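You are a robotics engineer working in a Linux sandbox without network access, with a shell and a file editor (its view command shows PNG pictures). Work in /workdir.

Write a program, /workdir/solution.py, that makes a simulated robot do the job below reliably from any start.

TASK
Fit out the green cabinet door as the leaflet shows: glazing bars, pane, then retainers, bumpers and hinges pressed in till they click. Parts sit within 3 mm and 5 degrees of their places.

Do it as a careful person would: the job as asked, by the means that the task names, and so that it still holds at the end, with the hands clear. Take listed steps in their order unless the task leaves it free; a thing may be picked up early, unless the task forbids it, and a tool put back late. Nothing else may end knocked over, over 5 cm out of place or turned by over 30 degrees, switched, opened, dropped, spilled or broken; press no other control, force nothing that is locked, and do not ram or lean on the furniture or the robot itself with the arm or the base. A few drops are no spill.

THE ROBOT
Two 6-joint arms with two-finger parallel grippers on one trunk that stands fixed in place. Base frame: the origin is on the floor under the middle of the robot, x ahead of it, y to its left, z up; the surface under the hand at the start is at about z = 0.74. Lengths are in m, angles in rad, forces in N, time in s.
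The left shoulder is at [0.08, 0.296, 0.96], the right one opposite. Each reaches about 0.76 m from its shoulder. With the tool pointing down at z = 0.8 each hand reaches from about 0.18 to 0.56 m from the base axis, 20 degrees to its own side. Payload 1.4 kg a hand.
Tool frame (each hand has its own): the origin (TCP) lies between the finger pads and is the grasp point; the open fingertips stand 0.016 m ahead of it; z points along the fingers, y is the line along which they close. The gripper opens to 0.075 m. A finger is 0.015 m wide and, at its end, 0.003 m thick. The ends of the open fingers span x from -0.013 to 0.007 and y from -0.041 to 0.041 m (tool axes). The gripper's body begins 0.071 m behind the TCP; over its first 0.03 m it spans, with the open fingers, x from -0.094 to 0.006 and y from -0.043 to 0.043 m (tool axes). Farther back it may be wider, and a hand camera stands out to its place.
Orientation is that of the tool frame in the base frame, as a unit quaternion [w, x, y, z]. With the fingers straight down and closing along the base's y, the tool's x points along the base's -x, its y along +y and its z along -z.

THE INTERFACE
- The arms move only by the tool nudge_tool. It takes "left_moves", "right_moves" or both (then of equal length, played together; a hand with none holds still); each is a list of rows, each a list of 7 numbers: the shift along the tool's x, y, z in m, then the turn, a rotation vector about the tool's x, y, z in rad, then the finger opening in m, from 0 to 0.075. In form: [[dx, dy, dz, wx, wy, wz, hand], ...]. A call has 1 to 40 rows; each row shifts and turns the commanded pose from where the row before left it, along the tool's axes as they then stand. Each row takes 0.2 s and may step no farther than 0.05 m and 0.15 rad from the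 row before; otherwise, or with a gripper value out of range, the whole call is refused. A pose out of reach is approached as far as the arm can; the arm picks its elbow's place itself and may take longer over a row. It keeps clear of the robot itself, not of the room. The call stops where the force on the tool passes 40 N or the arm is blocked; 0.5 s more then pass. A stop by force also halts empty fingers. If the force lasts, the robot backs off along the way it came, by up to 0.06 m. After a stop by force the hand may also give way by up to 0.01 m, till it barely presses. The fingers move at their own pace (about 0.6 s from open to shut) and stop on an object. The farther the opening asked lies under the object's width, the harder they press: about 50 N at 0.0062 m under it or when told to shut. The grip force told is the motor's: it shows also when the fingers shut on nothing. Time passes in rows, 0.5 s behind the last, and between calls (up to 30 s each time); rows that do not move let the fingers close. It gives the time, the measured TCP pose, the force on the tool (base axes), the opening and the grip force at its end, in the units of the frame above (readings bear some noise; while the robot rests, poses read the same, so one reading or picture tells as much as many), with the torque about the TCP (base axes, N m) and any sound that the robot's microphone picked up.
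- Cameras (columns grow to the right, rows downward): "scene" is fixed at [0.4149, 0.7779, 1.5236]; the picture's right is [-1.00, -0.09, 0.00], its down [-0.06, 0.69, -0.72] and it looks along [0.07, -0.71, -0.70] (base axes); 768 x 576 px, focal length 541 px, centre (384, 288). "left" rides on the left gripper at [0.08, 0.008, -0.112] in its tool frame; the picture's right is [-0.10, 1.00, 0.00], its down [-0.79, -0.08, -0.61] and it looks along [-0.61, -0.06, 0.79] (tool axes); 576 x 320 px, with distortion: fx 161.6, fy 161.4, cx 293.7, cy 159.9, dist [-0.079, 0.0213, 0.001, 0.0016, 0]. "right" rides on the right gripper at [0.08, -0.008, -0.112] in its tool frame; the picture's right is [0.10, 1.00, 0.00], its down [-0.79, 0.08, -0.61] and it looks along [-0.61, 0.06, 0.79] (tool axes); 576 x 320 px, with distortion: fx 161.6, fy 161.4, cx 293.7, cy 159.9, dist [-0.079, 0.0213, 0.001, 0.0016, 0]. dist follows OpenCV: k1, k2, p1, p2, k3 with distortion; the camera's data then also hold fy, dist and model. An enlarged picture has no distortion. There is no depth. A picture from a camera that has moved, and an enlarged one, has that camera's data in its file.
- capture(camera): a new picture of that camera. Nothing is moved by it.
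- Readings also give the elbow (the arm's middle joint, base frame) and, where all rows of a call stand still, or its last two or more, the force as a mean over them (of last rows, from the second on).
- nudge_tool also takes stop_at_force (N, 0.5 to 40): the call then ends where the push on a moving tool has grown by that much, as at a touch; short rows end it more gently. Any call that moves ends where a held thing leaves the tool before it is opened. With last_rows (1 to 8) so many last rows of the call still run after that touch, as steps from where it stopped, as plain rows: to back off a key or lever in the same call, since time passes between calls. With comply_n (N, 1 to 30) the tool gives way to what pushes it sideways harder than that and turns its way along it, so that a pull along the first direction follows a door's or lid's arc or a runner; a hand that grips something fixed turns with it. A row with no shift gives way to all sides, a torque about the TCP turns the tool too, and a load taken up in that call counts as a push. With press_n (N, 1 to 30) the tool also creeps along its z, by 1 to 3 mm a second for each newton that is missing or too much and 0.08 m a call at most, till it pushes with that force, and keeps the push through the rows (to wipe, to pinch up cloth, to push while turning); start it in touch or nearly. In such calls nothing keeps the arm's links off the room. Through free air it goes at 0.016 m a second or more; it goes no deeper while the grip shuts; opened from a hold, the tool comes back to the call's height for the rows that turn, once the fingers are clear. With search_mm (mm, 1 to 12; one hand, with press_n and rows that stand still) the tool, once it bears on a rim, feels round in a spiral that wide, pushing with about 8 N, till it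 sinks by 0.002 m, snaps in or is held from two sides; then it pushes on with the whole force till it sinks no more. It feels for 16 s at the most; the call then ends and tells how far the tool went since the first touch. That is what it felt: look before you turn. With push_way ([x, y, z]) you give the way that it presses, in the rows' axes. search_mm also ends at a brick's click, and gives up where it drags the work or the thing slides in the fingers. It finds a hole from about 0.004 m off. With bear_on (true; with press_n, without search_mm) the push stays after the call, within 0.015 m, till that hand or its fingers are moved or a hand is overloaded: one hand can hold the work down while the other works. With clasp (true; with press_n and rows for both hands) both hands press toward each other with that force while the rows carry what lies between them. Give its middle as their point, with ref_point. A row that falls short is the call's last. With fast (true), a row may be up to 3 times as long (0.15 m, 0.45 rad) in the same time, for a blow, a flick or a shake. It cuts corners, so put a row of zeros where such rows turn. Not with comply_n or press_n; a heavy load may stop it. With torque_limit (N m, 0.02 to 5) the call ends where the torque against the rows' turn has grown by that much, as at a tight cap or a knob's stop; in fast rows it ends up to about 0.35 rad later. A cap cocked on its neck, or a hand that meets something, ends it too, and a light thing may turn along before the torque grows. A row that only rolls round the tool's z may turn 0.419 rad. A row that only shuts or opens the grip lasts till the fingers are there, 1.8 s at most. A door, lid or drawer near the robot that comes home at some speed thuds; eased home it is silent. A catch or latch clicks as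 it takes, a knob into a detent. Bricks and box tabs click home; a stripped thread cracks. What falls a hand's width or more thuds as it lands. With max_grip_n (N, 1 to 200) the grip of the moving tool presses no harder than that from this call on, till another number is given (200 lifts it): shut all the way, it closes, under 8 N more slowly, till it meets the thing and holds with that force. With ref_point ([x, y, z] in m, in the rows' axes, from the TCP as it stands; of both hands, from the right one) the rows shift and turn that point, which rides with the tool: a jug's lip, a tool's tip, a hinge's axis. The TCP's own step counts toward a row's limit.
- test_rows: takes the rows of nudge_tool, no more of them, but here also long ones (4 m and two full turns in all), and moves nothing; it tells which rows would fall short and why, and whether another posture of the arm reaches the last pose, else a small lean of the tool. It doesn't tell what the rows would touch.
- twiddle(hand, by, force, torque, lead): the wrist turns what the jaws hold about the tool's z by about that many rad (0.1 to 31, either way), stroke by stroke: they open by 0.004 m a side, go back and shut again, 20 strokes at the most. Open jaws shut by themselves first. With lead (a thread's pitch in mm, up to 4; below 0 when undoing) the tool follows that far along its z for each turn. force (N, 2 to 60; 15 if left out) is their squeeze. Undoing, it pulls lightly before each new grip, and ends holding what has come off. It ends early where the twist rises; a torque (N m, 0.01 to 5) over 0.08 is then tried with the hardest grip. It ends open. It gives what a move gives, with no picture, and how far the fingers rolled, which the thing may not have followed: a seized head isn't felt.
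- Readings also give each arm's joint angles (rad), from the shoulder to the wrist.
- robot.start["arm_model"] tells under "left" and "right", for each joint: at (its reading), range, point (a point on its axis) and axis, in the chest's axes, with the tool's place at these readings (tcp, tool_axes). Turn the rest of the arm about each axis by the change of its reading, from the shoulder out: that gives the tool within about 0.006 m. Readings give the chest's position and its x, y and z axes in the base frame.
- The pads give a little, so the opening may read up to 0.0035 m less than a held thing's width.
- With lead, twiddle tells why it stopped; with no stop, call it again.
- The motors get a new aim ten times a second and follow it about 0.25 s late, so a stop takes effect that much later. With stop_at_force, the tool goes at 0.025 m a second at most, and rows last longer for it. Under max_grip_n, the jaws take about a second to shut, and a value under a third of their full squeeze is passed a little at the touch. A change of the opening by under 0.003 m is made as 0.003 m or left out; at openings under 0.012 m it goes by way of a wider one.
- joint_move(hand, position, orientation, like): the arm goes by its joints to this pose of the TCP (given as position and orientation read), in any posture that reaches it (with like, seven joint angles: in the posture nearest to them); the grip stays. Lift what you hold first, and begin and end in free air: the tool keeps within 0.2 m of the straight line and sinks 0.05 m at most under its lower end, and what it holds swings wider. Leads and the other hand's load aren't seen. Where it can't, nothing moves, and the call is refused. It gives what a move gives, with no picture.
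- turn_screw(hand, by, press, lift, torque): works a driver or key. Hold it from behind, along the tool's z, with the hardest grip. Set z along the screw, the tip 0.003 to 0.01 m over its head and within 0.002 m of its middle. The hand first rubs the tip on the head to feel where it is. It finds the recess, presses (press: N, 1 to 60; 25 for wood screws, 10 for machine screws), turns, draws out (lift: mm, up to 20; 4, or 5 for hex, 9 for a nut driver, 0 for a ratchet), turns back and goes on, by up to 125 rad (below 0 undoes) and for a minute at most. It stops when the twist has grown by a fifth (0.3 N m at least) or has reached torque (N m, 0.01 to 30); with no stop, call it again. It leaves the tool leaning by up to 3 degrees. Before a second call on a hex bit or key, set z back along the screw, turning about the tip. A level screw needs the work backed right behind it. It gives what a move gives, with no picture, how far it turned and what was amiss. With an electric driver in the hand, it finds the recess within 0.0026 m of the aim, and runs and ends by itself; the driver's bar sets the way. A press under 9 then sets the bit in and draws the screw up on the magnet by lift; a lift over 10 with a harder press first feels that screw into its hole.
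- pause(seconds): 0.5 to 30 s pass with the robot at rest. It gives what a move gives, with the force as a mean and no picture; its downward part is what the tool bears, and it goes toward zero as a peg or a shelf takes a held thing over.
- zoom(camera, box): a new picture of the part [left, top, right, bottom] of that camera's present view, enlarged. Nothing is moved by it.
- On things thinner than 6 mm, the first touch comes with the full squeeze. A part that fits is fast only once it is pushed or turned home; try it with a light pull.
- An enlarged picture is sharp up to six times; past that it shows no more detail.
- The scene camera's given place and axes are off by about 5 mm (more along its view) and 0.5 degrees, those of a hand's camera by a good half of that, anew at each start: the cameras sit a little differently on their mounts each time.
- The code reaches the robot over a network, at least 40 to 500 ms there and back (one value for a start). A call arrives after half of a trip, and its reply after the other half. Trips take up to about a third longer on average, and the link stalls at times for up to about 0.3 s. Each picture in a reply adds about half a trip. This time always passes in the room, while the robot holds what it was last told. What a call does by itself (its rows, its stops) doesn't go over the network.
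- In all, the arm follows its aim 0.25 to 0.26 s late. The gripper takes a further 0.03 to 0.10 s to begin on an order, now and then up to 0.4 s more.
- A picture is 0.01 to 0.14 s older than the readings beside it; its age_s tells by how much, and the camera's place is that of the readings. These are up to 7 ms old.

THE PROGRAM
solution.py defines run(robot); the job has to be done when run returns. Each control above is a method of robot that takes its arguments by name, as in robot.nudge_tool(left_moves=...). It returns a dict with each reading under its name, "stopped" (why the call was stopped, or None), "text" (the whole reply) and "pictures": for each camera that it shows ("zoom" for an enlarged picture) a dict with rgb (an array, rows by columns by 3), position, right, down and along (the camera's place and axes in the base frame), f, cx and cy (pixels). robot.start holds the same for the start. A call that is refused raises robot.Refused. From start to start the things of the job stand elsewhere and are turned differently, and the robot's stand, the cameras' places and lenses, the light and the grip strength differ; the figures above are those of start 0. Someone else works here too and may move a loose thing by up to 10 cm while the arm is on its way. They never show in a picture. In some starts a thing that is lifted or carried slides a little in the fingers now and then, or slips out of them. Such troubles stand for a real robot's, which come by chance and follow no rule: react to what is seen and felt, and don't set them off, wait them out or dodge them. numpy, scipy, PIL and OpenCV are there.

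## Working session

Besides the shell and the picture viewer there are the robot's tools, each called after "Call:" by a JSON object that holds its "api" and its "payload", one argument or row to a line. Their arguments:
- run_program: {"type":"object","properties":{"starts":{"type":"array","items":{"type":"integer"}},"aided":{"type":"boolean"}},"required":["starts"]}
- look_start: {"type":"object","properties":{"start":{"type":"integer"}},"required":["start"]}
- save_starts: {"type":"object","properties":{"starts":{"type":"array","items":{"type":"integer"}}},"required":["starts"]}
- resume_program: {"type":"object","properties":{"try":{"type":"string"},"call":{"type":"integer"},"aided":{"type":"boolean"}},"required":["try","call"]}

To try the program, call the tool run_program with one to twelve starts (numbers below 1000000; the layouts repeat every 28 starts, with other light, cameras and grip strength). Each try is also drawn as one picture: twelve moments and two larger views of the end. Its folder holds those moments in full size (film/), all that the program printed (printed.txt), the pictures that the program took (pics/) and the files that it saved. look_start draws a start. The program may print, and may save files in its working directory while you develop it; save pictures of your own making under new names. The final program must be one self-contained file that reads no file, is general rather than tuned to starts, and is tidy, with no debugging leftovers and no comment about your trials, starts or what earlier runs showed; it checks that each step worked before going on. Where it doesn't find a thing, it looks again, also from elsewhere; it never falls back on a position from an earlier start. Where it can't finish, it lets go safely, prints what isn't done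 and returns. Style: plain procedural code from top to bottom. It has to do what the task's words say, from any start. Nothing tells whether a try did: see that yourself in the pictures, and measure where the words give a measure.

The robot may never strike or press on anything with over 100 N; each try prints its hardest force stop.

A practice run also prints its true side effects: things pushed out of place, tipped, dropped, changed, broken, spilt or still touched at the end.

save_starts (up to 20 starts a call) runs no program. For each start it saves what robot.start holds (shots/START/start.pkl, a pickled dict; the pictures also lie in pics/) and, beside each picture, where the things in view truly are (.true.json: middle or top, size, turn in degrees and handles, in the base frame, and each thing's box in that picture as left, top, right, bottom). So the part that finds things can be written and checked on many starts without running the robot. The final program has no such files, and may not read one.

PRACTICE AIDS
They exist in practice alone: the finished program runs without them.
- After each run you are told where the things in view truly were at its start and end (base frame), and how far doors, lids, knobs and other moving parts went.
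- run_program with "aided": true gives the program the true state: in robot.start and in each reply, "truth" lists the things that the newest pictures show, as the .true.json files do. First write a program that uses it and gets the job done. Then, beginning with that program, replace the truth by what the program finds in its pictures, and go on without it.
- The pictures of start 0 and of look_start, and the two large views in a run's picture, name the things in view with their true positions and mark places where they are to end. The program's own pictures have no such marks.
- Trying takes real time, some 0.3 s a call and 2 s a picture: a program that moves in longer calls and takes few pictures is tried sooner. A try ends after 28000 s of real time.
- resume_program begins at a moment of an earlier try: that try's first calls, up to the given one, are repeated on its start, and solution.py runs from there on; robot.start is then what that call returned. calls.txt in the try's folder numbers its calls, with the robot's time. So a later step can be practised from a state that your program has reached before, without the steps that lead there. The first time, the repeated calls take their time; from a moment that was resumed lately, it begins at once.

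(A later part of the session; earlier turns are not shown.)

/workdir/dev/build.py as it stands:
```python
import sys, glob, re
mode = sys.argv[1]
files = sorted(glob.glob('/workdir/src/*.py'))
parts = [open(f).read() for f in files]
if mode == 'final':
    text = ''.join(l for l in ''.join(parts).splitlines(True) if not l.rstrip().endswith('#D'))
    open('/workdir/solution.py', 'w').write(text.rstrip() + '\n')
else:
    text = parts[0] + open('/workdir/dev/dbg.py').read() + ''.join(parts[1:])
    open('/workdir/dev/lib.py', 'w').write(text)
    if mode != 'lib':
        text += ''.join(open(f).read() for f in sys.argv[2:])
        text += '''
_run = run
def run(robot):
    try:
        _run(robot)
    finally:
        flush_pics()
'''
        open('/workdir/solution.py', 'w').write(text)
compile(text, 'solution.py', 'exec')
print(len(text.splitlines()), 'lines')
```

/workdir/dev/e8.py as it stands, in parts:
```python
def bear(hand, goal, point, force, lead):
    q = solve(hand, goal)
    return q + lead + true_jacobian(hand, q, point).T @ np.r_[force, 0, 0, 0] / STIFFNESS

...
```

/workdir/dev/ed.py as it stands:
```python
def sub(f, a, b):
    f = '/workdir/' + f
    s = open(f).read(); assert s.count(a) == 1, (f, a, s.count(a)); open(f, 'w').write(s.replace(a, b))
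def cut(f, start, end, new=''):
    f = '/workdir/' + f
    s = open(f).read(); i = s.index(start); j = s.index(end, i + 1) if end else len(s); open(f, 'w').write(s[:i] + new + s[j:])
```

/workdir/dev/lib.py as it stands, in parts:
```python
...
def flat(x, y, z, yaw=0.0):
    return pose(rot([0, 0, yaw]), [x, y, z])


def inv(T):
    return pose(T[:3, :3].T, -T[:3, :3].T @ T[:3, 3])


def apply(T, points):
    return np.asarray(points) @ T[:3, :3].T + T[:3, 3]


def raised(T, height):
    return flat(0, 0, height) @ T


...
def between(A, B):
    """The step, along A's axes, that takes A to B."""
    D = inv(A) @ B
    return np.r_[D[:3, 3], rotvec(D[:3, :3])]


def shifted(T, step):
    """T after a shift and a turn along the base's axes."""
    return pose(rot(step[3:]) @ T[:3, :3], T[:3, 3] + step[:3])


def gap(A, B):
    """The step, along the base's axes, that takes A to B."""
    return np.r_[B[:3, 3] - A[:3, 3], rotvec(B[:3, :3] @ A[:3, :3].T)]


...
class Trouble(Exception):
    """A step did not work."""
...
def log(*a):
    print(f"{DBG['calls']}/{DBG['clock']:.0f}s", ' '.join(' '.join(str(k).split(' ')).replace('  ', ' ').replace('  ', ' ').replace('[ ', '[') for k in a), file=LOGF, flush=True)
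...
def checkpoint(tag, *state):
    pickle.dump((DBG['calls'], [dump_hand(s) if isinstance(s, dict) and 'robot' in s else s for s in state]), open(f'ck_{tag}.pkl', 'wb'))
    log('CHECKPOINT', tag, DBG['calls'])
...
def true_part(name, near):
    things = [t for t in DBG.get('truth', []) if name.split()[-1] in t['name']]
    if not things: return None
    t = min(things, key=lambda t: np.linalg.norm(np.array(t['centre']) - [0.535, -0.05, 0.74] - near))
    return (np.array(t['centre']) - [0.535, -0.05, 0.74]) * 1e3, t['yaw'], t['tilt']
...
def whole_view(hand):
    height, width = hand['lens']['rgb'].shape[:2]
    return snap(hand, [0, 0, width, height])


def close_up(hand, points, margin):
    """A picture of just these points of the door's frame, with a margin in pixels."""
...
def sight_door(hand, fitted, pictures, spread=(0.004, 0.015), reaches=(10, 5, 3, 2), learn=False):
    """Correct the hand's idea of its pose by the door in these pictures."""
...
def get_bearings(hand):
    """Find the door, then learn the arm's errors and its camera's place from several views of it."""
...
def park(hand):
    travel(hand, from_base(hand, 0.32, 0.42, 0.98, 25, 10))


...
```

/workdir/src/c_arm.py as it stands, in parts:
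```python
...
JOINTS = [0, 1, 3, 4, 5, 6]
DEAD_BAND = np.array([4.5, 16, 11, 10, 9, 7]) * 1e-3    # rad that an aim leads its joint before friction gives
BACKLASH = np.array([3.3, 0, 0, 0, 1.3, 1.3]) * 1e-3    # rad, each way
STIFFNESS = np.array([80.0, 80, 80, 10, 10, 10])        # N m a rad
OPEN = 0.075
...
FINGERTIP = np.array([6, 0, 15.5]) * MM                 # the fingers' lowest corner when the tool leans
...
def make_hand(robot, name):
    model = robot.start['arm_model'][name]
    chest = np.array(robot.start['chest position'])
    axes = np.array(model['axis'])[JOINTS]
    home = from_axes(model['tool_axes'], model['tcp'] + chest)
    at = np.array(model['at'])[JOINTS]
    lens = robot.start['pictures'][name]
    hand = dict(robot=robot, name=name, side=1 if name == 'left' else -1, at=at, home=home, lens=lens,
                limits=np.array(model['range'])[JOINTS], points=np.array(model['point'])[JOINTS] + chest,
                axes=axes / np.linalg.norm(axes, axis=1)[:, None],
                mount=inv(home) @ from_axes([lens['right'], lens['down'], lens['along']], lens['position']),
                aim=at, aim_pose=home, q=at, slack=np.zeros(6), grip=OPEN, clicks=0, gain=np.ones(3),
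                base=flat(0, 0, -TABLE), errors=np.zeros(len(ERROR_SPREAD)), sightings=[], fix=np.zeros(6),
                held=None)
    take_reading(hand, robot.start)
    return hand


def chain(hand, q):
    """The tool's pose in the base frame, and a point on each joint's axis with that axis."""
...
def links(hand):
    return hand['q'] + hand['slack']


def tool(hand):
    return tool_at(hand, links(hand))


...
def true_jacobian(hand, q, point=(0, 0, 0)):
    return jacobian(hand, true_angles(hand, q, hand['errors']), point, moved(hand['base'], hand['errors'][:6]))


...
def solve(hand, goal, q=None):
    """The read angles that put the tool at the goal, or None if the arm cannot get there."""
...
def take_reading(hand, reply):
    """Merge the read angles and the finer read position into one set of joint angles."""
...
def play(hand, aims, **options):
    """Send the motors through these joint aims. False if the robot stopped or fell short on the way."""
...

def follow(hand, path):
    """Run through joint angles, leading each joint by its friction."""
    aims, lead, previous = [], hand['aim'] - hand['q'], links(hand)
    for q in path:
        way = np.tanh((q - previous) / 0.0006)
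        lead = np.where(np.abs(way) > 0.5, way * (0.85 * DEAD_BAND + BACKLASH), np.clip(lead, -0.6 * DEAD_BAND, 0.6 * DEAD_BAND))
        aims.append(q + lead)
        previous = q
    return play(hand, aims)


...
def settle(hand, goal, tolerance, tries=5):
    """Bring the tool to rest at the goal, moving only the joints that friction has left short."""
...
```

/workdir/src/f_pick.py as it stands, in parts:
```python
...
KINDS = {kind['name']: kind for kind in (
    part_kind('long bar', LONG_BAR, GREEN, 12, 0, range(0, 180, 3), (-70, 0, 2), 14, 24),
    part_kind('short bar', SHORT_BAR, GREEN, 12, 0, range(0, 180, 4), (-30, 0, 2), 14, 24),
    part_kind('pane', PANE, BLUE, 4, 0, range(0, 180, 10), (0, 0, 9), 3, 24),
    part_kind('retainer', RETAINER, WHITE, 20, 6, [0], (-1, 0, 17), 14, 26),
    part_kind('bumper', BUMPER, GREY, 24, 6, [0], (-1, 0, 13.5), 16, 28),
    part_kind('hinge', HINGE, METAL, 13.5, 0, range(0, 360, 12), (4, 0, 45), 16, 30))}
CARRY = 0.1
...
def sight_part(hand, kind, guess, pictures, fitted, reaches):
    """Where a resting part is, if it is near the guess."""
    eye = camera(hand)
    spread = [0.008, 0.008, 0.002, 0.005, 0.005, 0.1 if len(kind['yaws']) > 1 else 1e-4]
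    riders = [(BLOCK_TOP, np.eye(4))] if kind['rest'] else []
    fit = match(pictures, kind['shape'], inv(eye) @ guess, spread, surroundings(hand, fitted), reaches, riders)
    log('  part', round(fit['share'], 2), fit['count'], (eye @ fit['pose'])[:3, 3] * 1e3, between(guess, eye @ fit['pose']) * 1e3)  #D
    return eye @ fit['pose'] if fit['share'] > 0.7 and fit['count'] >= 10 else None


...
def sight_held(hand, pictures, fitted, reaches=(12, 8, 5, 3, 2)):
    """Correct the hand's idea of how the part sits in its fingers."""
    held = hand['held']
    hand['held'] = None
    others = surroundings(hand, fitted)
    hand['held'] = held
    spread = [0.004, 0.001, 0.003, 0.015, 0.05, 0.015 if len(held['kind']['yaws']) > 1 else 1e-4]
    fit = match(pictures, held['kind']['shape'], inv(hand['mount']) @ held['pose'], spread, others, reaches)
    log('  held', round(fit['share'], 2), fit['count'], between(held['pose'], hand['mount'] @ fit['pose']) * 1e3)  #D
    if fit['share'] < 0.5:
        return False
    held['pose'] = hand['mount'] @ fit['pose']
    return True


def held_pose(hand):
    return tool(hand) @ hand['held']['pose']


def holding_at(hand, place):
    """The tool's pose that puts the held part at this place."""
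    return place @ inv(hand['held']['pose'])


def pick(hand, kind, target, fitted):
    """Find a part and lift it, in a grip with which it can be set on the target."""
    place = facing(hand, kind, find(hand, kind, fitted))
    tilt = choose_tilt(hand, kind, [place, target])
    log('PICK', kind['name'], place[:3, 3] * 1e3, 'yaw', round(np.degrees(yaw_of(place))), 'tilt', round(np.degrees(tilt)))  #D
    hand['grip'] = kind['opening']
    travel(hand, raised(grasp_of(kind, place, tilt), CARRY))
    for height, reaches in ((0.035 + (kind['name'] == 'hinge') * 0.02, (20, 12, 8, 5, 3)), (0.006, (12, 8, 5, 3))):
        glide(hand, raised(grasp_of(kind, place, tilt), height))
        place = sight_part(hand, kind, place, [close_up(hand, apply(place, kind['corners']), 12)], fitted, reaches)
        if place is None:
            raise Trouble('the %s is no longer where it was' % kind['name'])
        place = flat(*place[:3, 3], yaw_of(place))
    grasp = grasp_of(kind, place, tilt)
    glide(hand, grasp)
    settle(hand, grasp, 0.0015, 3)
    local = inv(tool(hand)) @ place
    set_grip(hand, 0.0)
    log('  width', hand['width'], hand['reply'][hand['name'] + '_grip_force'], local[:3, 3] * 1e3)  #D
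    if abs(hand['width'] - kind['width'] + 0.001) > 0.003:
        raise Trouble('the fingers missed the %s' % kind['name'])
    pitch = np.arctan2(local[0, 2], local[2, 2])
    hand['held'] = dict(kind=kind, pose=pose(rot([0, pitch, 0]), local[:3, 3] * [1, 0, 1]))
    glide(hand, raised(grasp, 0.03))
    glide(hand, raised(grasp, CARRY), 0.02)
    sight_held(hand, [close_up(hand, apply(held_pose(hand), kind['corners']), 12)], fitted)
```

```bash
cd /workdir; python3 - <<'EOF'
import sys; sys.path.insert(0, 'dev')
from ed import *
sub('src/c_arm.py', "np.array([4.5, 16, 11, 10, 9, 7]) * 1e-3   ", "np.array([4.5, 14.5, 9.5, 10.5, 9.5, 8.5]) * 1e-3")
sub('src/c_arm.py', "BACKLASH = np.array([3.3, 0, 0, 0, 1.3, 1.3]) * 1e-3   ", "BACKLASH = np.array([3.3, 0, 0, 0, 1.3, 1.3]) * 1e-3     ")
sub('src/c_arm.py', "STIFFNESS = np.array([80.0, 80, 80, 10, 10, 10])       ", "STIFFNESS = np.array([80.0, 80, 80, 10, 10, 10])         ")
sub('src/c_arm.py', "held=None)", "held=None, adrift=False)")
cut('src/c_arm.py', "def follow(", None, '''def reach(hand, goal, q=None):
    q = solve(hand, goal, q)
    if q is None:
        raise Trouble('a pose is out of reach')
    return q


def follow(hand, path, load=0.0):
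    """Run through joint angles, leading each joint by its friction and by the load it is to bear."""
    aims, lead, previous = [], hand['aim'] - hand['q'], links(hand)
    for q in path:
        moving = np.abs(q - previous) > 0.0003
        lead = np.where(moving, np.sign(q - previous) * (DEAD_BAND + BACKLASH), np.clip(lead, -0.6 * DEAD_BAND, 0.6 * DEAD_BAND))
        aims.append(q + lead - np.where(moving, 0, hand['slack']) + load)
        previous = q
    return play(hand, aims)


def load_for(hand, point, force, torque=(0, 0, 0)):
    """How far the aims must lead the soft joints for a point of the tool to push with this force."""
    return true_jacobian(hand, hand['q'], point).T @ np.r_[force, torque] / STIFFNESS


def eased(count):
    return (1 - np.cos(np.pi * np.arange(1, count + 1) / count)) / 2


def reset_aim(hand):
    """Stops and changes of grip can shift the motors' aim, so give it anew. The hand must be in free air."""
    T = chain(hand, hand['q'])[0]
    hand.update(aim=hand['q'], aim_pose=T, adrift=False)
    take_reading(hand, hand['robot'].joint_move(hand=hand['name'], position=T[:3, 3].tolist(), like=np.insert(hand['q'], 2, 0).tolist(),
                                                orientation=np.roll(Rotation.from_matrix(T[:3, :3]).as_quat(), 1).tolist()))


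def travel(hand, goal):
    """Go to a far pose by the joints."""
    if hand['adrift']:
        reset_aim(hand)
    hand['fix'] = np.zeros(6)
    start, end = links(hand), reach(hand, goal)
    count = int(max(np.abs(end - start).max() / 0.075, np.linalg.norm(gap(tool(hand), goal)[:3]) / 0.025)) + 2
    follow(hand, [start + (end - start) * k for k in eased(count)])
    log('  travel lead', (hand['aim'] - hand['q']) * 1e3) if (np.abs(hand['aim'] - hand['q']) > 2.5 * DEAD_BAND).any() else None  #D


def glide(hand, goal, step=0.012):
    """Go to a near pose in a straight line."""
    start, path = tool(hand), [links(hand)]
    way = gap(start, goal)
    for k in eased(int(max(np.linalg.norm(way[:3]) / step, np.linalg.norm(way[3:]) / 0.06)) + 2):
        path.append(reach(hand, shifted(start, way * k), path[-1]))
    follow(hand, path[1:])


def fine_angles(hand, goal, point):
    """Angles that put a point of the tool where the goal has it, leaving the two coarsest joints as they stand."""
    q, coarse, fine = reach(hand, goal), [0, 2], [1, 3, 4, 5]
    J = true_jacobian(hand, q, point) * np.array([1, 1, 1, 0.03, 0.03, 0.1])[:, None]
    change = np.zeros(6)
    change[coarse] = (links(hand) - q)[coarse]
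    change[fine] = np.linalg.lstsq(J[:, fine], -J @ change, rcond=None)[0]
    return q + change


def come_down(hand, goal, point, above, below):
    """Line the tool up over the goal and lower it steadily. Friction allows no small steps, so all have a run-up."""
    if np.linalg.norm(gap(tool(hand), raised(goal, above))[:2]) > 0.003:
        glide(hand, raised(goal, above))
    for _ in range(3):
        q = fine_angles(hand, goal, point)
        off = np.abs(q - links(hand)) > [np.inf] * 4 + [0.002, 0.003]
        if off.any():
            back = np.where(off, q - DEAD_BAND - 0.02, hand['q'])
            play(hand, [back, back, np.where(off, q + DEAD_BAND + BACKLASH, hand['q'])])
    high, low = (np.r_[fine_angles(hand, raised(goal, height), point)[:4], links(hand)[4:]] for height in (above + 0.004, -below))
    count = int((above + below) / 0.002) + 3
    follow(hand, [high] + [high + (low - high) * k / count for k in range(count + 1)])


def set_grip(hand, opening):
    hand.update(grip=opening, adrift=True)
    play(hand, [hand['q']])
'''.replace("off = np.abs(q - links(hand)) > [np.inf] * 4 + [0.002, 0.003]", "off = np.abs(q - links(hand)) > np.array([np.inf] * 4 + [0.002, 0.003])"))
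sub('src/f_pick.py', """    glide(hand, grasp)
    settle(hand, grasp, 0.0015, 3)
""", """    come_down(hand, grasp, FINGERTIP, 0.006, 0)
    log('  grasp miss', between(place, tool(hand) @ inv(grasp) @ place) * 1e3)  #D
""")
sub('src/f_pick.py', "(-1, 0, 13.5), 16, 28)", "(-1, 0, 14), 16, 28)")
sub('src/f_pick.py', "fit['share'] > 0.7 and", "fit['share'] > 0.65 and")
sub('src/f_pick.py', "if fit['share'] < 0.5:", "if fit['share'] < 0.4:")
EOF
cat > dev/e10.py <<'EOF'
def look(hand, target, fitted):
    kind = hand['held']['kind']
    near = np.array([[kind['corners'][:, 0].min(), y, z] for y in (-0.02, 0.02) for z in (0, 0.012)] + [[0, 0, 0.012]])
    pics = [whole_view(hand), close_up(hand, np.r_[apply(held_pose(hand), near), apply(raised(target, 0.012), near)], 5)]
    sight_door(hand, fitted, pics); sight_held(hand, pics, fitted)
    log('  at', between(target, held_pose(hand)) * 1e3, 'truth', true_part(kind['name'], target[:3, 3]))

def ends(hand, target):
    half = hand['held']['kind']['corners'][:, 0].max()
    p = apply(inv(target) @ held_pose(hand), [[-half, 0, 0], [half, 0, 0]]) - [[-half, 0, 0], [half, 0, 0]]
    return p * 1e3

def run(robot):
    left, right = make_hand(robot, 'left'), make_hand(robot, 'right')
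    park(right); get_bearings(left); fitted = []
    hand = left
    for name, target in (('long bar', flat(0, 0, 0.005, -np.pi / 2)), ('short bar', flat(0, -0.041, 0.005))):
        kind = KINDS[name]
        try:
            pick(hand, kind, target, fitted)
        except Trouble as e:
            log('TROUBLE', e); set_grip(left, 0.03); glide(left, raised(tool(left), 0.08)); pick(hand, kind, target, fitted)
        travel(hand, holding_at(hand, raised(target, CARRY)))
        glide(hand, holding_at(hand, raised(target, 0.04))); look(hand, target, fitted)
        checkpoint(name[:4], left, right, target, fitted)
        point = hand['held']['pose'][:3, 3]; half = kind['corners'][:, 0].max()
        for trial in range(2):
            glide(hand, holding_at(hand, raised(target, 0.023))); look(hand, target, fitted)
            come_down(hand, holding_at(hand, raised(target @ flat(0.0015, 0, 0), 0.015)), point, 0.008, 0.004)
            log('LAND', *ends(hand, target))
            for k in range(15):
                a = 0.002 + 0.002 * (k // 5)
                dx, dy, dyaw = [(0, 1, 0), (-1, -1, 0), (-2, 0, 0), (-1, 0, 1), (-1, 0, -1)][k % 5]
                z = (inv(target) @ held_pose(hand))[2, 3]
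                goal = holding_at(hand, target @ flat(dx * a, dy * a, z, dyaw * a / half * 1.5))
                q0, q1 = links(hand), reach(hand, goal)
                follow(hand, [q0 + (q1 - q0) * s for s in (0.33, 0.66, 1)], load_for(hand, point, [0, 0, -2.5]))
                log('  rub', dx, dy, dyaw, a * 1e3, *ends(hand, target))
                if ends(hand, target)[:, 2].max() < 3: break
            look(hand, target, fitted)
        set_grip(hand, kind['opening']); hand['held'] = None
        glide(hand, raised(tool(hand), 0.04)); whole_view(hand); glide(hand, raised(tool(hand), 0.06), 0.02)
        log('  truth', true_part(kind['name'], target[:3, 3]))
        fitted.append((kind['shape'], target))
EOF
python3 dev/build.py dev dev/e10.py
```

```text
985 lines
```

Call:
{"api": "run_program", "payload": {
  "starts": [0,14],
  "aided": true
}}

```text
start 0: the program crashed; ended at 130 s after 97 calls; force stops 0; side effects: none; picture: runs/013_start0/film.png
truly, at the start (base frame, m): long glazing bar middle [0.542, 0.179, 0.746], turned -3.0 degrees; short glazing bar middle [0.529, 0.218, 0.746], turned -91.0 degrees; short glazing bar middle [0.45, 0.289, 0.746], turned -86.0 degrees; clear pane middle [0.542, -0.391, 0.757], turned -24.0 degrees; glass retainer middle [0.396, 0.443, 0.758], turned -108.0 degrees; glass retainer middle [0.445, 0.426, 0.758], turned -108.0 degrees; glass retainer middle [0.495, 0.41, 0.758], turned -108.0 degrees; glass retainer middle [0.381, 0.397, 0.758], turned -108.0 degrees; stem bumper middle [0.43, 0.381, 0.757], turned -108.0 degrees; stem bumper middle [0.48, 0.365, 0.757], turned -108.0 degrees; cup hinge middle [0.655, 0.258, 0.78], turned -116.0 degrees; cup hinge middle [0.592,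 0.398, 0.78], turned -95.0 degrees; fittings block middle [0.438, 0.404, 0.748], turned -108.0 degrees; green door frame middle [0.535, -0.05, 0.751], turned -90.0 degrees
truly, at the end (base frame, m): long glazing bar middle [0.526, -0.033, 0.758], turned -93.0 degrees; short glazing bar middle [0.529, 0.218, 0.746], turned -91.0 degrees; short glazing bar middle [0.45, 0.289, 0.746], turned -86.0 degrees; clear pane middle [0.542, -0.391, 0.757], turned -24.0 degrees; glass retainer middle [0.396, 0.443, 0.758], turned -108.0 degrees; glass retainer middle [0.445, 0.426, 0.758], turned -108.0 degrees; glass retainer middle [0.495, 0.41, 0.758], turned -108.0 degrees; glass retainer middle [0.381, 0.397, 0.758], turned -108.0 degrees; stem bumper middle [0.43, 0.381, 0.757], turned -108.0 degrees; stem bumper middle [0.48, 0.365, 0.757], turned -108.0 degrees; cup hinge middle [0.655, 0.258, 0.78], turned -116.0 degrees; cup hinge middle [0.592, 0.398, 0.78], turned -95.0 degrees; green door frame middle [0.535, -0.05, 0.751], turned -90.0 degrees; leaflet middle [0.864, -0.099, 0.873], turned -103.0 degrees; fittings block middle [0.438, 0.404, 0.748], turned -108.0 degrees
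Traceback (most recent call last):
  File "solution.py", line 983, in run
    _run(robot)
    ~~~~^^^^^^^
  File "solution.py", line 976, in run
    glide(hand, raised(tool(hand), 0.04)); whole_view(hand); glide(hand, raised(tool(hand), 0.06), 0.02)
                                                             ~~~~~^^^^^^^^^^^^^^^^^^^^^^^^^^^^^^^^^^^^^^
  File "solution.py", line 426, in glide
    path.append(reach(hand, shifted(start, way * k), path[-1]))
                ~~~~~^^^^^^^^^^^^^^^^^^^^^^^^^^^^^^^^^^^^^^^^^
  File "solution.py", line 378, in reach
    raise Trouble('a pose is out of reach')
<run_path>.Trouble: a pose is out of reach

start 14: the program crashed; ended at 161 s after 101 calls; force stops 0; side effects: none; picture: runs/013_start14/film.png
truly, at the start (base frame, m): long glazing bar middle [0.471, 0.196, 0.746], turned 2.0 degrees; short glazing bar middle [0.554, 0.238, 0.746], turned -93.0 degrees; short glazing bar middle [0.476, 0.288, 0.746], turned -96.0 degrees; clear pane middle [0.645, -0.394, 0.757], turned -29.0 degrees; glass retainer middle [0.458, 0.429, 0.758], turned -106.0 degrees; glass retainer middle [0.508, 0.415, 0.758], turned -106.0 degrees; glass retainer middle [0.558, 0.401, 0.758], turned -106.0 degrees; glass retainer middle [0.445, 0.383, 0.758], turned -106.0 degrees; stem bumper middle [0.495, 0.369, 0.757], turned -106.0 degrees; stem bumper middle [0.545, 0.355, 0.757], turned -106.0 degrees; cup hinge middle [0.691, 0.283, 0.78], turned -93.0 degrees; cup hinge middle [0.647, 0.398, 0.78], turned -71.0 degrees; fittings block middle [0.501, 0.392, 0.748], turned -106.0 degrees; green door frame middle [0.535, -0.05, 0.751], turned -90.0 degrees
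truly, at the end (base frame, m): long glazing bar middle [0.526, -0.034, 0.758], turned -94.0 degrees; short glazing bar middle [0.554, 0.238, 0.746], turned -93.0 degrees; short glazing bar middle [0.476, 0.288, 0.746], turned -96.0 degrees; clear pane middle [0.645, -0.394, 0.757], turned -29.0 degrees; glass retainer middle [0.458, 0.429, 0.758], turned -106.0 degrees; glass retainer middle [0.508, 0.415, 0.758], turned -106.0 degrees; glass retainer middle [0.558, 0.401, 0.758], turned -106.0 degrees; glass retainer middle [0.445, 0.383, 0.758], turned -106.0 degrees; stem bumper middle [0.495, 0.369, 0.757], turned -106.0 degrees; stem bumper middle [0.545, 0.355, 0.757], turned -106.0 degrees; cup hinge middle [0.691, 0.283, 0.78], turned -93.0 degrees; cup hinge middle [0.647, 0.398, 0.78], turned -71.0 degrees; green door frame middle [0.535, -0.05, 0.751], turned -90.0 degrees; leaflet middle [0.834, -0.018, 0.873], turned -75.0 degrees; fittings block middle [0.501, 0.392, 0.748], turned -106.0 degrees
Traceback (most recent call last):
  File "solution.py", line 983, in run
    _run(robot)
    ~~~~^^^^^^^
  File "solution.py", line 976, in run
    glide(hand, raised(tool(hand), 0.04)); whole_view(hand); glide(hand, raised(tool(hand), 0.06), 0.02)
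                                                             ~~~~~^^^^^^^^^^^^^^^^^^^^^^^^^^^^^^^^^^^^^^
  File "solution.py", line 426, in glide
    path.append(reach(hand, shifted(start, way * k), path[-1]))
                ~~~~~^^^^^^^^^^^^^^^^^^^^^^^^^^^^^^^^^^^^^^^^^
  File "solution.py", line 378, in reach
    raise Trouble('a pose is out of reach')
<run_path>.Trouble: a pose is out of reach
```

```bash
cd /workdir; for s in 0 14; do echo == $s; sed -n '/PICK/,$p' runs/013_start$s/log.txt | grep -v -E "settled|  part" | cut -d' ' -f2- | cut -c1-150; done
```

```text
== 0
PICK long bar [7.2 232.8 -2.7] yaw -2 tilt 35
 grasp miss [0.9 0.9 0.8 -0.9 -4.2 2.8]
 width 0.0131 50.1 [-49. -0.9 57.4]
 held 0.7 129 [-0.6 0.1 -0.1 -1.5 -3.3 6.1]
 travel lead [5.7 21.5 -24. 14.1 -12.4 -12.2]
 door 0.88 2554 [0.1 -0.5 0.1 3.2 -0.3 -2.5]
 held 0.97 203 [1.3 -0. 0. 8.3 -5.8 1.2]
 at [0.7 -1.7 37.6 6.6 -0.1 -1.1] truth (array([-2., 2., 49.]), -90.0, 1)
CHECKPOINT long 45
 door 0.9 2471 [0.2 0.9 0. 0.4 -0.2 1.5]
 held 1.0 232 [0. 0.1 0.2 8.4 -2.1 0.3]
 at [0.2 1.2 25.2 14.4 -0.5 -2.6] truth (array([1., 3., 36.]), -90.0, 1)
LAND [-0.4 0.6 14.1] [-0.4 2.3 14.7]
 rub 0 1 0 2.0 [-0.8 0.1 13.9] [-0.8 1.4 12.6]
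 rub -1 -1 0 2.0 [-1.2 0.2 14.6] [-1.2 0.7 14.4]
 rub -2 0 0 2.0 [-2.4 -0.6 14.2] [-2.4 -1.8 13. ]
 rub -1 0 1 2.0 [-3. -0.2 14.6] [-3. 1.4 12.7]
 rub -1 0 -1 2.0 [-3.7 1.7 14. ] [-3.8 -0.8 9.4]
 rub 0 1 0 4.0 [-3.4 1.9 14.4] [-3.4 0.7 10.2]
 rub -1 -1 0 4.0 [-3.6 1.5 14.8] [-3.6 0.3 14.2]
 rub -2 0 0 4.0 [-6.5 -0.1 14.1] [-6.5 -2.4 10.9]
 rub -1 0 1 4.0 [-7.1 -0.5 14.5] [-7.5 12.5 9.8]
 rub -1 0 -1 4.0 [-8.9 -1.7 14.4] [-9.2 -11.9 6.4]
 rub 0 1 0 6.0 [-7.9 -2.2 14.2] [-8. 1.8 5.7]
 rub -1 -1 0 6.0 [-8.4 -2.2 14.5] [-8.4 -0.4 11. ]
 rub -2 0 0 6.0 [-10.9 -2. 14.2] [-10.9 -3. 10.9]
 rub -1 0 1 6.0 [-10.4 -3.2 14.6] [-11.2 16.7 9.4]
 rub -1 0 -1 6.0 [-11.6 -1.1 14.8] [-12.2 -17.3 6.8]
 door 0.89 1910 [0. -0.1 0.6 -1.6 0.1 0.2]
 held 0.83 227 [-3.3 0.2 0. -2.9 21.5 -4.3]
 at [-15. -8.8 11.7 -42.1 51.9 -66.4] truth (array([-9., 14., 23.]), -94.0, 4)
 door 0.89 2186 [-0. -0.4 -1.3 2.4 1.8 0.6]
 held 0.93 241 [3.6 -0.1 -0.4 5.7 -16.7 5.2]
 at [3.2 -2.8 15.6 -5.5 -4.5 2.3] truth (array([-3., 0., 27.]), -90.0, 2)
LAND [1.3 2.7 13.6] [1.3 3.7 12.1]
 rub 0 1 0 2.0 [-0.8 3.5 13.6] [-0.8 3.8 11.2]
 rub -1 -1 0 2.0 [-1. 3.3 14.2] [-1. 3.1 13.4]
 rub -2 0 0 2.0 [-5.5 -3.5 14.7] [-5.5 -4.7 10.2]
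 rub -1 0 1 2.0 [-5.7 -3.5 14.2] [-5.8 4. 9.5]
 rub -1 0 -1 2.0 [-7.1 -3. 14.1] [-7.3 -6.6 5.5]
 rub 0 1 0 4.0 [-5.9 -2.5 13.7] [-6. -0. 5.8]
 rub -1 -1 0 4.0 [-6.5 -2.8 13.7] [-6.6 -1.9 9.4]
 rub -2 0 0 4.0 [-7.6 -2.7 13. ] [-7.7 -4.3 8.3]
 rub -1 0 1 4.0 [-7.1 -2.9 14.2] [-7.5 9.5 8.7]
 rub -1 0 -1 4.0 [-8.6 -2.6 13.8] [-9. -13.4 4.4]
 rub 0 1 0 6.0 [-4.8 2.5 14.1] [-4.9 4.3 7.3]
 rub -1 -1 0 6.0 [-5.6 2.1 14. ] [-5.7 0.6 11.8]
 rub -2 0 0 6.0 [-11.4 -0.6 13.2] [-11.4 -3.3 9.5]
 rub -1 0 1 6.0 [-11.3 -2.1 13.9] [-12.1 16.2 8.3]
 rub -1 0 -1 6.0 [-12.7 -0.6 14. ] [-13.3 -15.6 4.8]
 door 0.89 1921 [0.3 0.2 1.5 -2.3 -2.6 -0.4]
 held 0.81 225 [-3.5 0.1 0.3 -4.4 18.7 -5.5]
 at [-16.6 -7.4 11.5 -39.5 53.2 -63.6] truth (array([-7., 16., 22.]), -94.0, 4)
== 14
PICK long bar [-66.1 247.8 -1.9] yaw 2 tilt 29
TROUBLE the long bar is no longer where it was
PICK long bar [-132.2 264.9 -1.4] yaw 1 tilt 29
 grasp miss [0.9 -1.1 3.3 -1.6 3.7 1.4]
 width 0.013 59.6 [-51.9 1.1 53.6]
 held 0.72 146 [1. -0.8 2.2 -2.3 -31.6 3. ]
 door 0.91 2285 [-1. 0.3 -0.9 2.1 2.1 -0.8]
 held 0.85 213 [-0.4 -0.1 0.1 -2.7 3.3 -1.6]
 at [-2.1 -5.3 29.9 -20.5 14.5 -6.5] truth (array([-5., 7., 42.]), -91.0, 3)
CHECKPOINT long 48
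 door 0.9 2080 [0.1 0. -0.8 0.4 2. 0.7]
 held 0.78 231 [0.2 -0. 0.1 -0.5 -1.7 0.5]
 at [-0.9 -3.5 17. -13.4 4.3 6.2] truth (array([-3., 6., 29.]), -90.0, 2)
LAND [1.5 0. 12. ] [1.5 0.2 13.2]
 rub 0 1 0 2.0 [0.8 -0.5 11.8] [0.8 -0.3 11.9]
 rub -1 -1 0 2.0 [0.7 -0.1 11.8] [0.7 -0.2 12.8]
 rub -2 0 0 2.0 [-2. -1.8 11.1] [-2. -2.1 11.5]
 rub -1 0 1 2.0 [-1.9 -2.9 11. ] [-1.9 1.2 9. ]
 rub -1 0 -1 2.0 [-2.8 -4.1 10.1] [-2.9 -9.7 5. ]
 rub 0 1 0 4.0 [-1.9 -2.5 9.9] [-1.9 -2.1 5.7]
 rub -1 -1 0 4.0 [-2.5 -2.4 10.9] [-2.5 -4.2 9.9]
 rub -2 0 0 4.0 [-6.3 -4.4 10.4] [-6.3 -7.2 7.4]
 rub -1 0 1 4.0 [-6.5 -4.4 11.7] [-6.8 7.7 7. ]
 rub -1 0 -1 4.0 [-7.5 -4.6 10.1] [-7.8 -15.3 3.1]
 rub 0 1 0 6.0 [-3.5 0.9 10.5] [-3.6 4.2 5.5]
 rub -1 -1 0 6.0 [-4.7 0.3 10.9] [-4.7 0.1 11. ]
 rub -2 0 0 6.0 [-10.2 -2. 10.5] [-10.2 -3.6 8.2]
 rub -1 0 1 6.0 [-10.2 -3.7 11.5] [-10.8 13.7 7. ]
 rub -1 0 -1 6.0 [-10.6 -2.2 11. ] [-11.2 -17.5 3.3]
 door 0.9 1912 [-0.1 0.2 1.5 0. -1.8 -0.3]
 held 0.78 190 [0.7 0.1 -0.1 0.7 -5. 1.3]
 at [-10.4 -9.9 8.5 -30.9 25.6 -57.4] truth (array([-9., 16., 21.]), -94.0, 4)
 door 0.89 1907 [0.2 0.1 -1.9 1.9 0.8 0.3]
 held 0.83 217 [-0.4 -0.1 0.1 -0. 2.3 -0.8]
 at [-3.8 -5.8 10.3 -23. 21.5 1. ] truth (array([-5., 9., 23.]), -90.0, 3)
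LAND [2.1 3.1 13. ] [2.1 3.6 13.5]
 rub 0 1 0 2.0 [1.2 3. 11.7] [1.2 3.8 12.5]
 rub -1 -1 0 2.0 [0.3 3. 10.6] [0.3 2. 13.1]
 rub -2 0 0 2.0 [-1.9 1.3 10. ] [-1.9 0.9 11.2]
 rub -1 0 1 2.0 [-1.1 0.4 10.4] [-1.2 2.8 12.2]
 rub -1 0 -1 2.0 [-1.6 2.5 9.7] [-1.6 -0.7 9.8]
 rub 0 1 0 4.0 [-2.3 3.2 9.6] [-2.4 4. 4.8]
 rub -1 -1 0 4.0 [-2.8 3.1 10.6] [-2.8 2. 9. ]
 rub -2 0 0 4.0 [-6.9 -1. 9.4] [-7. -2.9 6.6]
 rub -1 0 1 4.0 [-6.2 -1. 10.8] [-6.5 10.9 6.1]
 rub -1 0 -1 4.0 [-7.2 -1. 9.4] [-7.5 -12.9 2.9]
 rub 0 1 0 6.0 [-4.1 1.3 9.3] [-4.2 3.3 3.8]
 rub -1 -1 0 6.0 [-4.8 0.8 10.3] [-4.8 1.1 10.4]
 rub -2 0 0 6.0 [-9.7 -2.1 9.6] [-9.8 -3. 6.9]
 rub -1 0 1 6.0 [-9.8 -2.9 11. ] [-10.5 16. 7.2]
 rub -1 0 -1 6.0 [-11.2 -2.3 9.6] [-11.8 -18.6 1. ]
 door 0.91 1949 [0.2 -0.3 2.6 -3.7 -2.1 -2.3]
 held 0.79 193 [0.4 0.1 -0.2 1.1 -0.2 1.1]
 at [-10.7 -10.3 8. -31.9 30.4 -63.6] truth (array([-9., 16., 20.]), -94.0, 4)
```

```bash
cd /workdir; ls; wc -l src/* dev/*.py; cat src/a_math.py src/b_shapes.py
```

```text
dev
pics
runs
shots
solution.py
src
start0
    79 src/a_math.py
    79 src/b_shapes.py
   247 src/c_arm.py
   201 src/d_see.py
   147 src/e_look.py
   129 src/f_pick.py
    23 dev/build.py
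    52 dev/dbg.py
    34 dev/e1.py
    44 dev/e10.py
    51 dev/e2.py
    46 dev/e3.py
    35 dev/e4.py
    20 dev/e5.py
    12 dev/e6.py
    46 dev/e7.py
    47 dev/e8.py
    14 dev/e9.py
     6 dev/ed.py
    57 dev/kin.py
   934 dev/lib.py
    10 dev/mont.py
    14 dev/raw.py
    38 dev/t1.py
    57 dev/t2.py
    67 dev/t3.py
   201 dev/vis.py
  2690 total
import cv2
import numpy as np
from scipy.spatial import ConvexHull
from scipy.spatial.transform import Rotation

MM = 1e-3
UP = np.array([0.0, 0.0, 1.0])


# ---------------------------------------------------------------- poses

def rot(vector):
    return cv2.Rodrigues(np.array(vector, float))[0]


def rotvec(R):
    return Rotation.from_matrix(R).as_rotvec()


def pose(R, p):
    T = np.eye(4)
    T[:3, :3], T[:3, 3] = R, p
    return T


def flat(x, y, z, yaw=0.0):
    return pose(rot([0, 0, yaw]), [x, y, z])


def inv(T):
    return pose(T[:3, :3].T, -T[:3, :3].T @ T[:3, 3])


def apply(T, points):
    return np.asarray(points) @ T[:3, :3].T + T[:3, 3]


def raised(T, height):
    return flat(0, 0, height) @ T


def yaw_of(T):
    return np.arctan2(T[1, 0], T[0, 0])


def lean_of(T):
    return np.arccos(np.clip(T[2, 2], -1, 1))


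def moved(T, step):
    """T after a shift and a turn along its own axes."""
    return T @ pose(rot(step[3:]), step[:3])


def between(A, B):
    """The step, along A's axes, that takes A to B."""
    D = inv(A) @ B
    return np.r_[D[:3, 3], rotvec(D[:3, :3])]


def shifted(T, step):
    """T after a shift and a turn along the base's axes."""
    return pose(rot(step[3:]) @ T[:3, :3], T[:3, 3] + step[:3])


def gap(A, B):
    """The step, along the base's axes, that takes A to B."""
    return np.r_[B[:3, 3] - A[:3, 3], rotvec(B[:3, :3] @ A[:3, :3].T)]


def from_axes(axes, position):
    U, _, V = np.linalg.svd(np.array(axes, float).T)
    return pose(U @ V, position)


class Trouble(Exception):
    """A step did not work."""


# ---------------------------------------------------------------- shapes, in mm

WOOD, GREEN, DARK, HOLE, WHITE, GREY, METAL, BLUE, GLASS, HAND, VAGUE = range(11)
# How each surface looks beside the table top: the coolness of its hue, its log brightness and their spreads.
LOOKS = np.array([[0, -0.1, 0.15, 0.35], [1.25, -0.6, 0.3, 0.45], [1.1, -1.5, 0.6, 0.45], [0.1, -0.6, 0.3, 0.6],
                  [0.75, 0.15, 0.2, 0.45], [1.0, -0.5, 0.2, 0.4], [0.85, 0.2, 0.2, 0.4], [2.4, -0.5, 0.5, 0.5],
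                  [0.45, 0, 0.15, 0.35]])
SIDE_LOOK = {GREEN: DARK}


def box(x, y, z, look):
    low, high = np.sort(np.array([x, y, z], float) * MM).T
    corners = np.array([[a, b, c] for a in (low[0], high[0]) for b in (low[1], high[1]) for c in (low[2], high[2])])
    lines = [(corners[i], corners[i | k]) for i in range(8) for k in (1, 2, 4) if not i & k]
    planes = np.c_[np.r_[np.eye(3), -np.eye(3)], np.r_[-high, low]]
    return dict(planes=planes, lines=lines, corners=corners, look=look)


def cylinder(x, y, radius, z, look):
    solid = box((x - radius, x + radius), (y - radius, y + radius), z, look)
    return dict(solid, planes=solid['planes'][[2, 5]], lines=[], round=np.array([x, y, radius, *z]) * MM)


def hull(points, look):
    points = np.array(points, float) * MM
    return dict(planes=np.unique(ConvexHull(points).equations.round(7), axis=0), lines=[], corners=points, look=look)


def gripper_shape(opening):
    shape = [box((-100, 10), (-52, 52), (-200, -62), HAND)]
    for s in (1, -1):
        cuts = [[(x, s * (opening / MM / 2 + y), z) for x in xs for y in ys] for z, xs, ys in
                ((17, (-4, 7.8), (-0.6, 3.5)), (-8, (-20, 8), (-0.6, 8.5)), (-66, (-92, 9), (-0.6, 35)))]
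        shape += [hull(cuts[0] + cuts[1], HAND), hull(cuts[1] + cuts[2], HAND)]
    return shape


# The door's frame is the frame of all places: its origin lies on the table under the door's middle,
# x points to the hinge side and y along the door.
TOP, LEDGE, NOTCH = 22, 17, 5
SHORT_BARS = [-41, 41]
RETAINER_HOLES = [(0, -137), (87, 0), (0, 137), (-87, 0)]
BUMPER_HOLES = [(-105, -155), (-105, 155)]
CUPS = [(107.4, -110), (107.4, 110)]


def door_shape():
    shape = []
    for s in (1, -1):
        shape += [box((s * 80, s * 130), (-180, 180), (0.8, TOP), GREEN), box((-130, 130), (s * 130, s * 180), (0.8, TOP), GREEN),
                  box((s * 72, s * 80), (-130, 130), (0.8, NOTCH), GREEN), box((-80, 80), (s * 122, s * 130), (0.8, NOTCH), GREEN)]
        shape += [box((s * 72, s * 80), y, (0.8, LEDGE), GREEN) for y in ((-130, -48.6), (-33.4, 33.4), (48.6, 130))]
        shape += [box(x, (s * 122, s * 130), (0.8, LEDGE), GREEN) for x in ((-80, -7.6), (7.6, 80))]
        shape += [box((s * 90, s * 145), (t * 140, t * 195), (0, 14), VAGUE) for t in (1, -1)]
    face = (TOP, TOP + 0.01)
    shape += [cylinder(x, y, 3.25, face, HOLE) for x, y in RETAINER_HOLES + BUMPER_HOLES]
    for x, y in CUPS:
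        shape += [cylinder(x, y, 17.55, face, HOLE)] + [cylinder(x - 9.5, y + d, 4.05, face, HOLE) for d in (24.5, -24.5)]
    return shape


DOOR = door_shape()
LONG_BAR = [box((-129.5, 129.5), (-7, 7), (0, 6), GREEN)] + [
    box(x, (-7, 7), (0, 12), GREEN) for x in ((-129.5, -48.6), (-33.4, 33.4), (48.6, 129.5))]
SHORT_BAR = [box((-79.5, 79.5), (-7, 7), (6, 12), GREEN)] + [
    box(x, (-7, 7), (0, 12), GREEN) for x in ((-79.5, -7.6), (7.6, 79.5))]
PANE = [box((-129, 129), (-79, 79), (0, 4), GLASS), box((-24, 24), (-30, 30), (4, 4.4), BLUE),
        box((-24, 24), (-1.5, 1.5), (4, 34), BLUE)]
STEM = [(3, 0.9), (2.1, 0)]
RETAINER = [cylinder(0, 0, r, (z, 10), WHITE) for r, z in STEM] + [
    cylinder(0, 0, r, (10, z), WHITE) for r, z in ((12.5, 12.7), (7, 23.7), (6.2, 24.9))]
BUMPER = [cylinder(0, 0, r, (z, 11.7), GREY) for r, z in STEM] + [
    cylinder(0, 0, r, (11.7, z), GREY) for r, z in ((8, 20.9), (7.2, 22))]
HINGE = [cylinder(0, 0, 17.2, (0, 12), VAGUE), box((-18.9, 2.1), (-32.4, 32.4), (12, 13.5), METAL),
         cylinder(0, 0, 18.2, (12, 13.5), METAL), box((-5, 8), (-6, 6), (13, 26), VAGUE),
         box((-2, 12), (-8, 8), (24, 79.5), VAGUE)] + [cylinder(-9.5, y, 3.8, (1.6, 12), WHITE) for y in (24.5, -24.5)]
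BLOCK_TOP = [cylinder(0, 0, 22, (0, 9.9), WOOD)]
```

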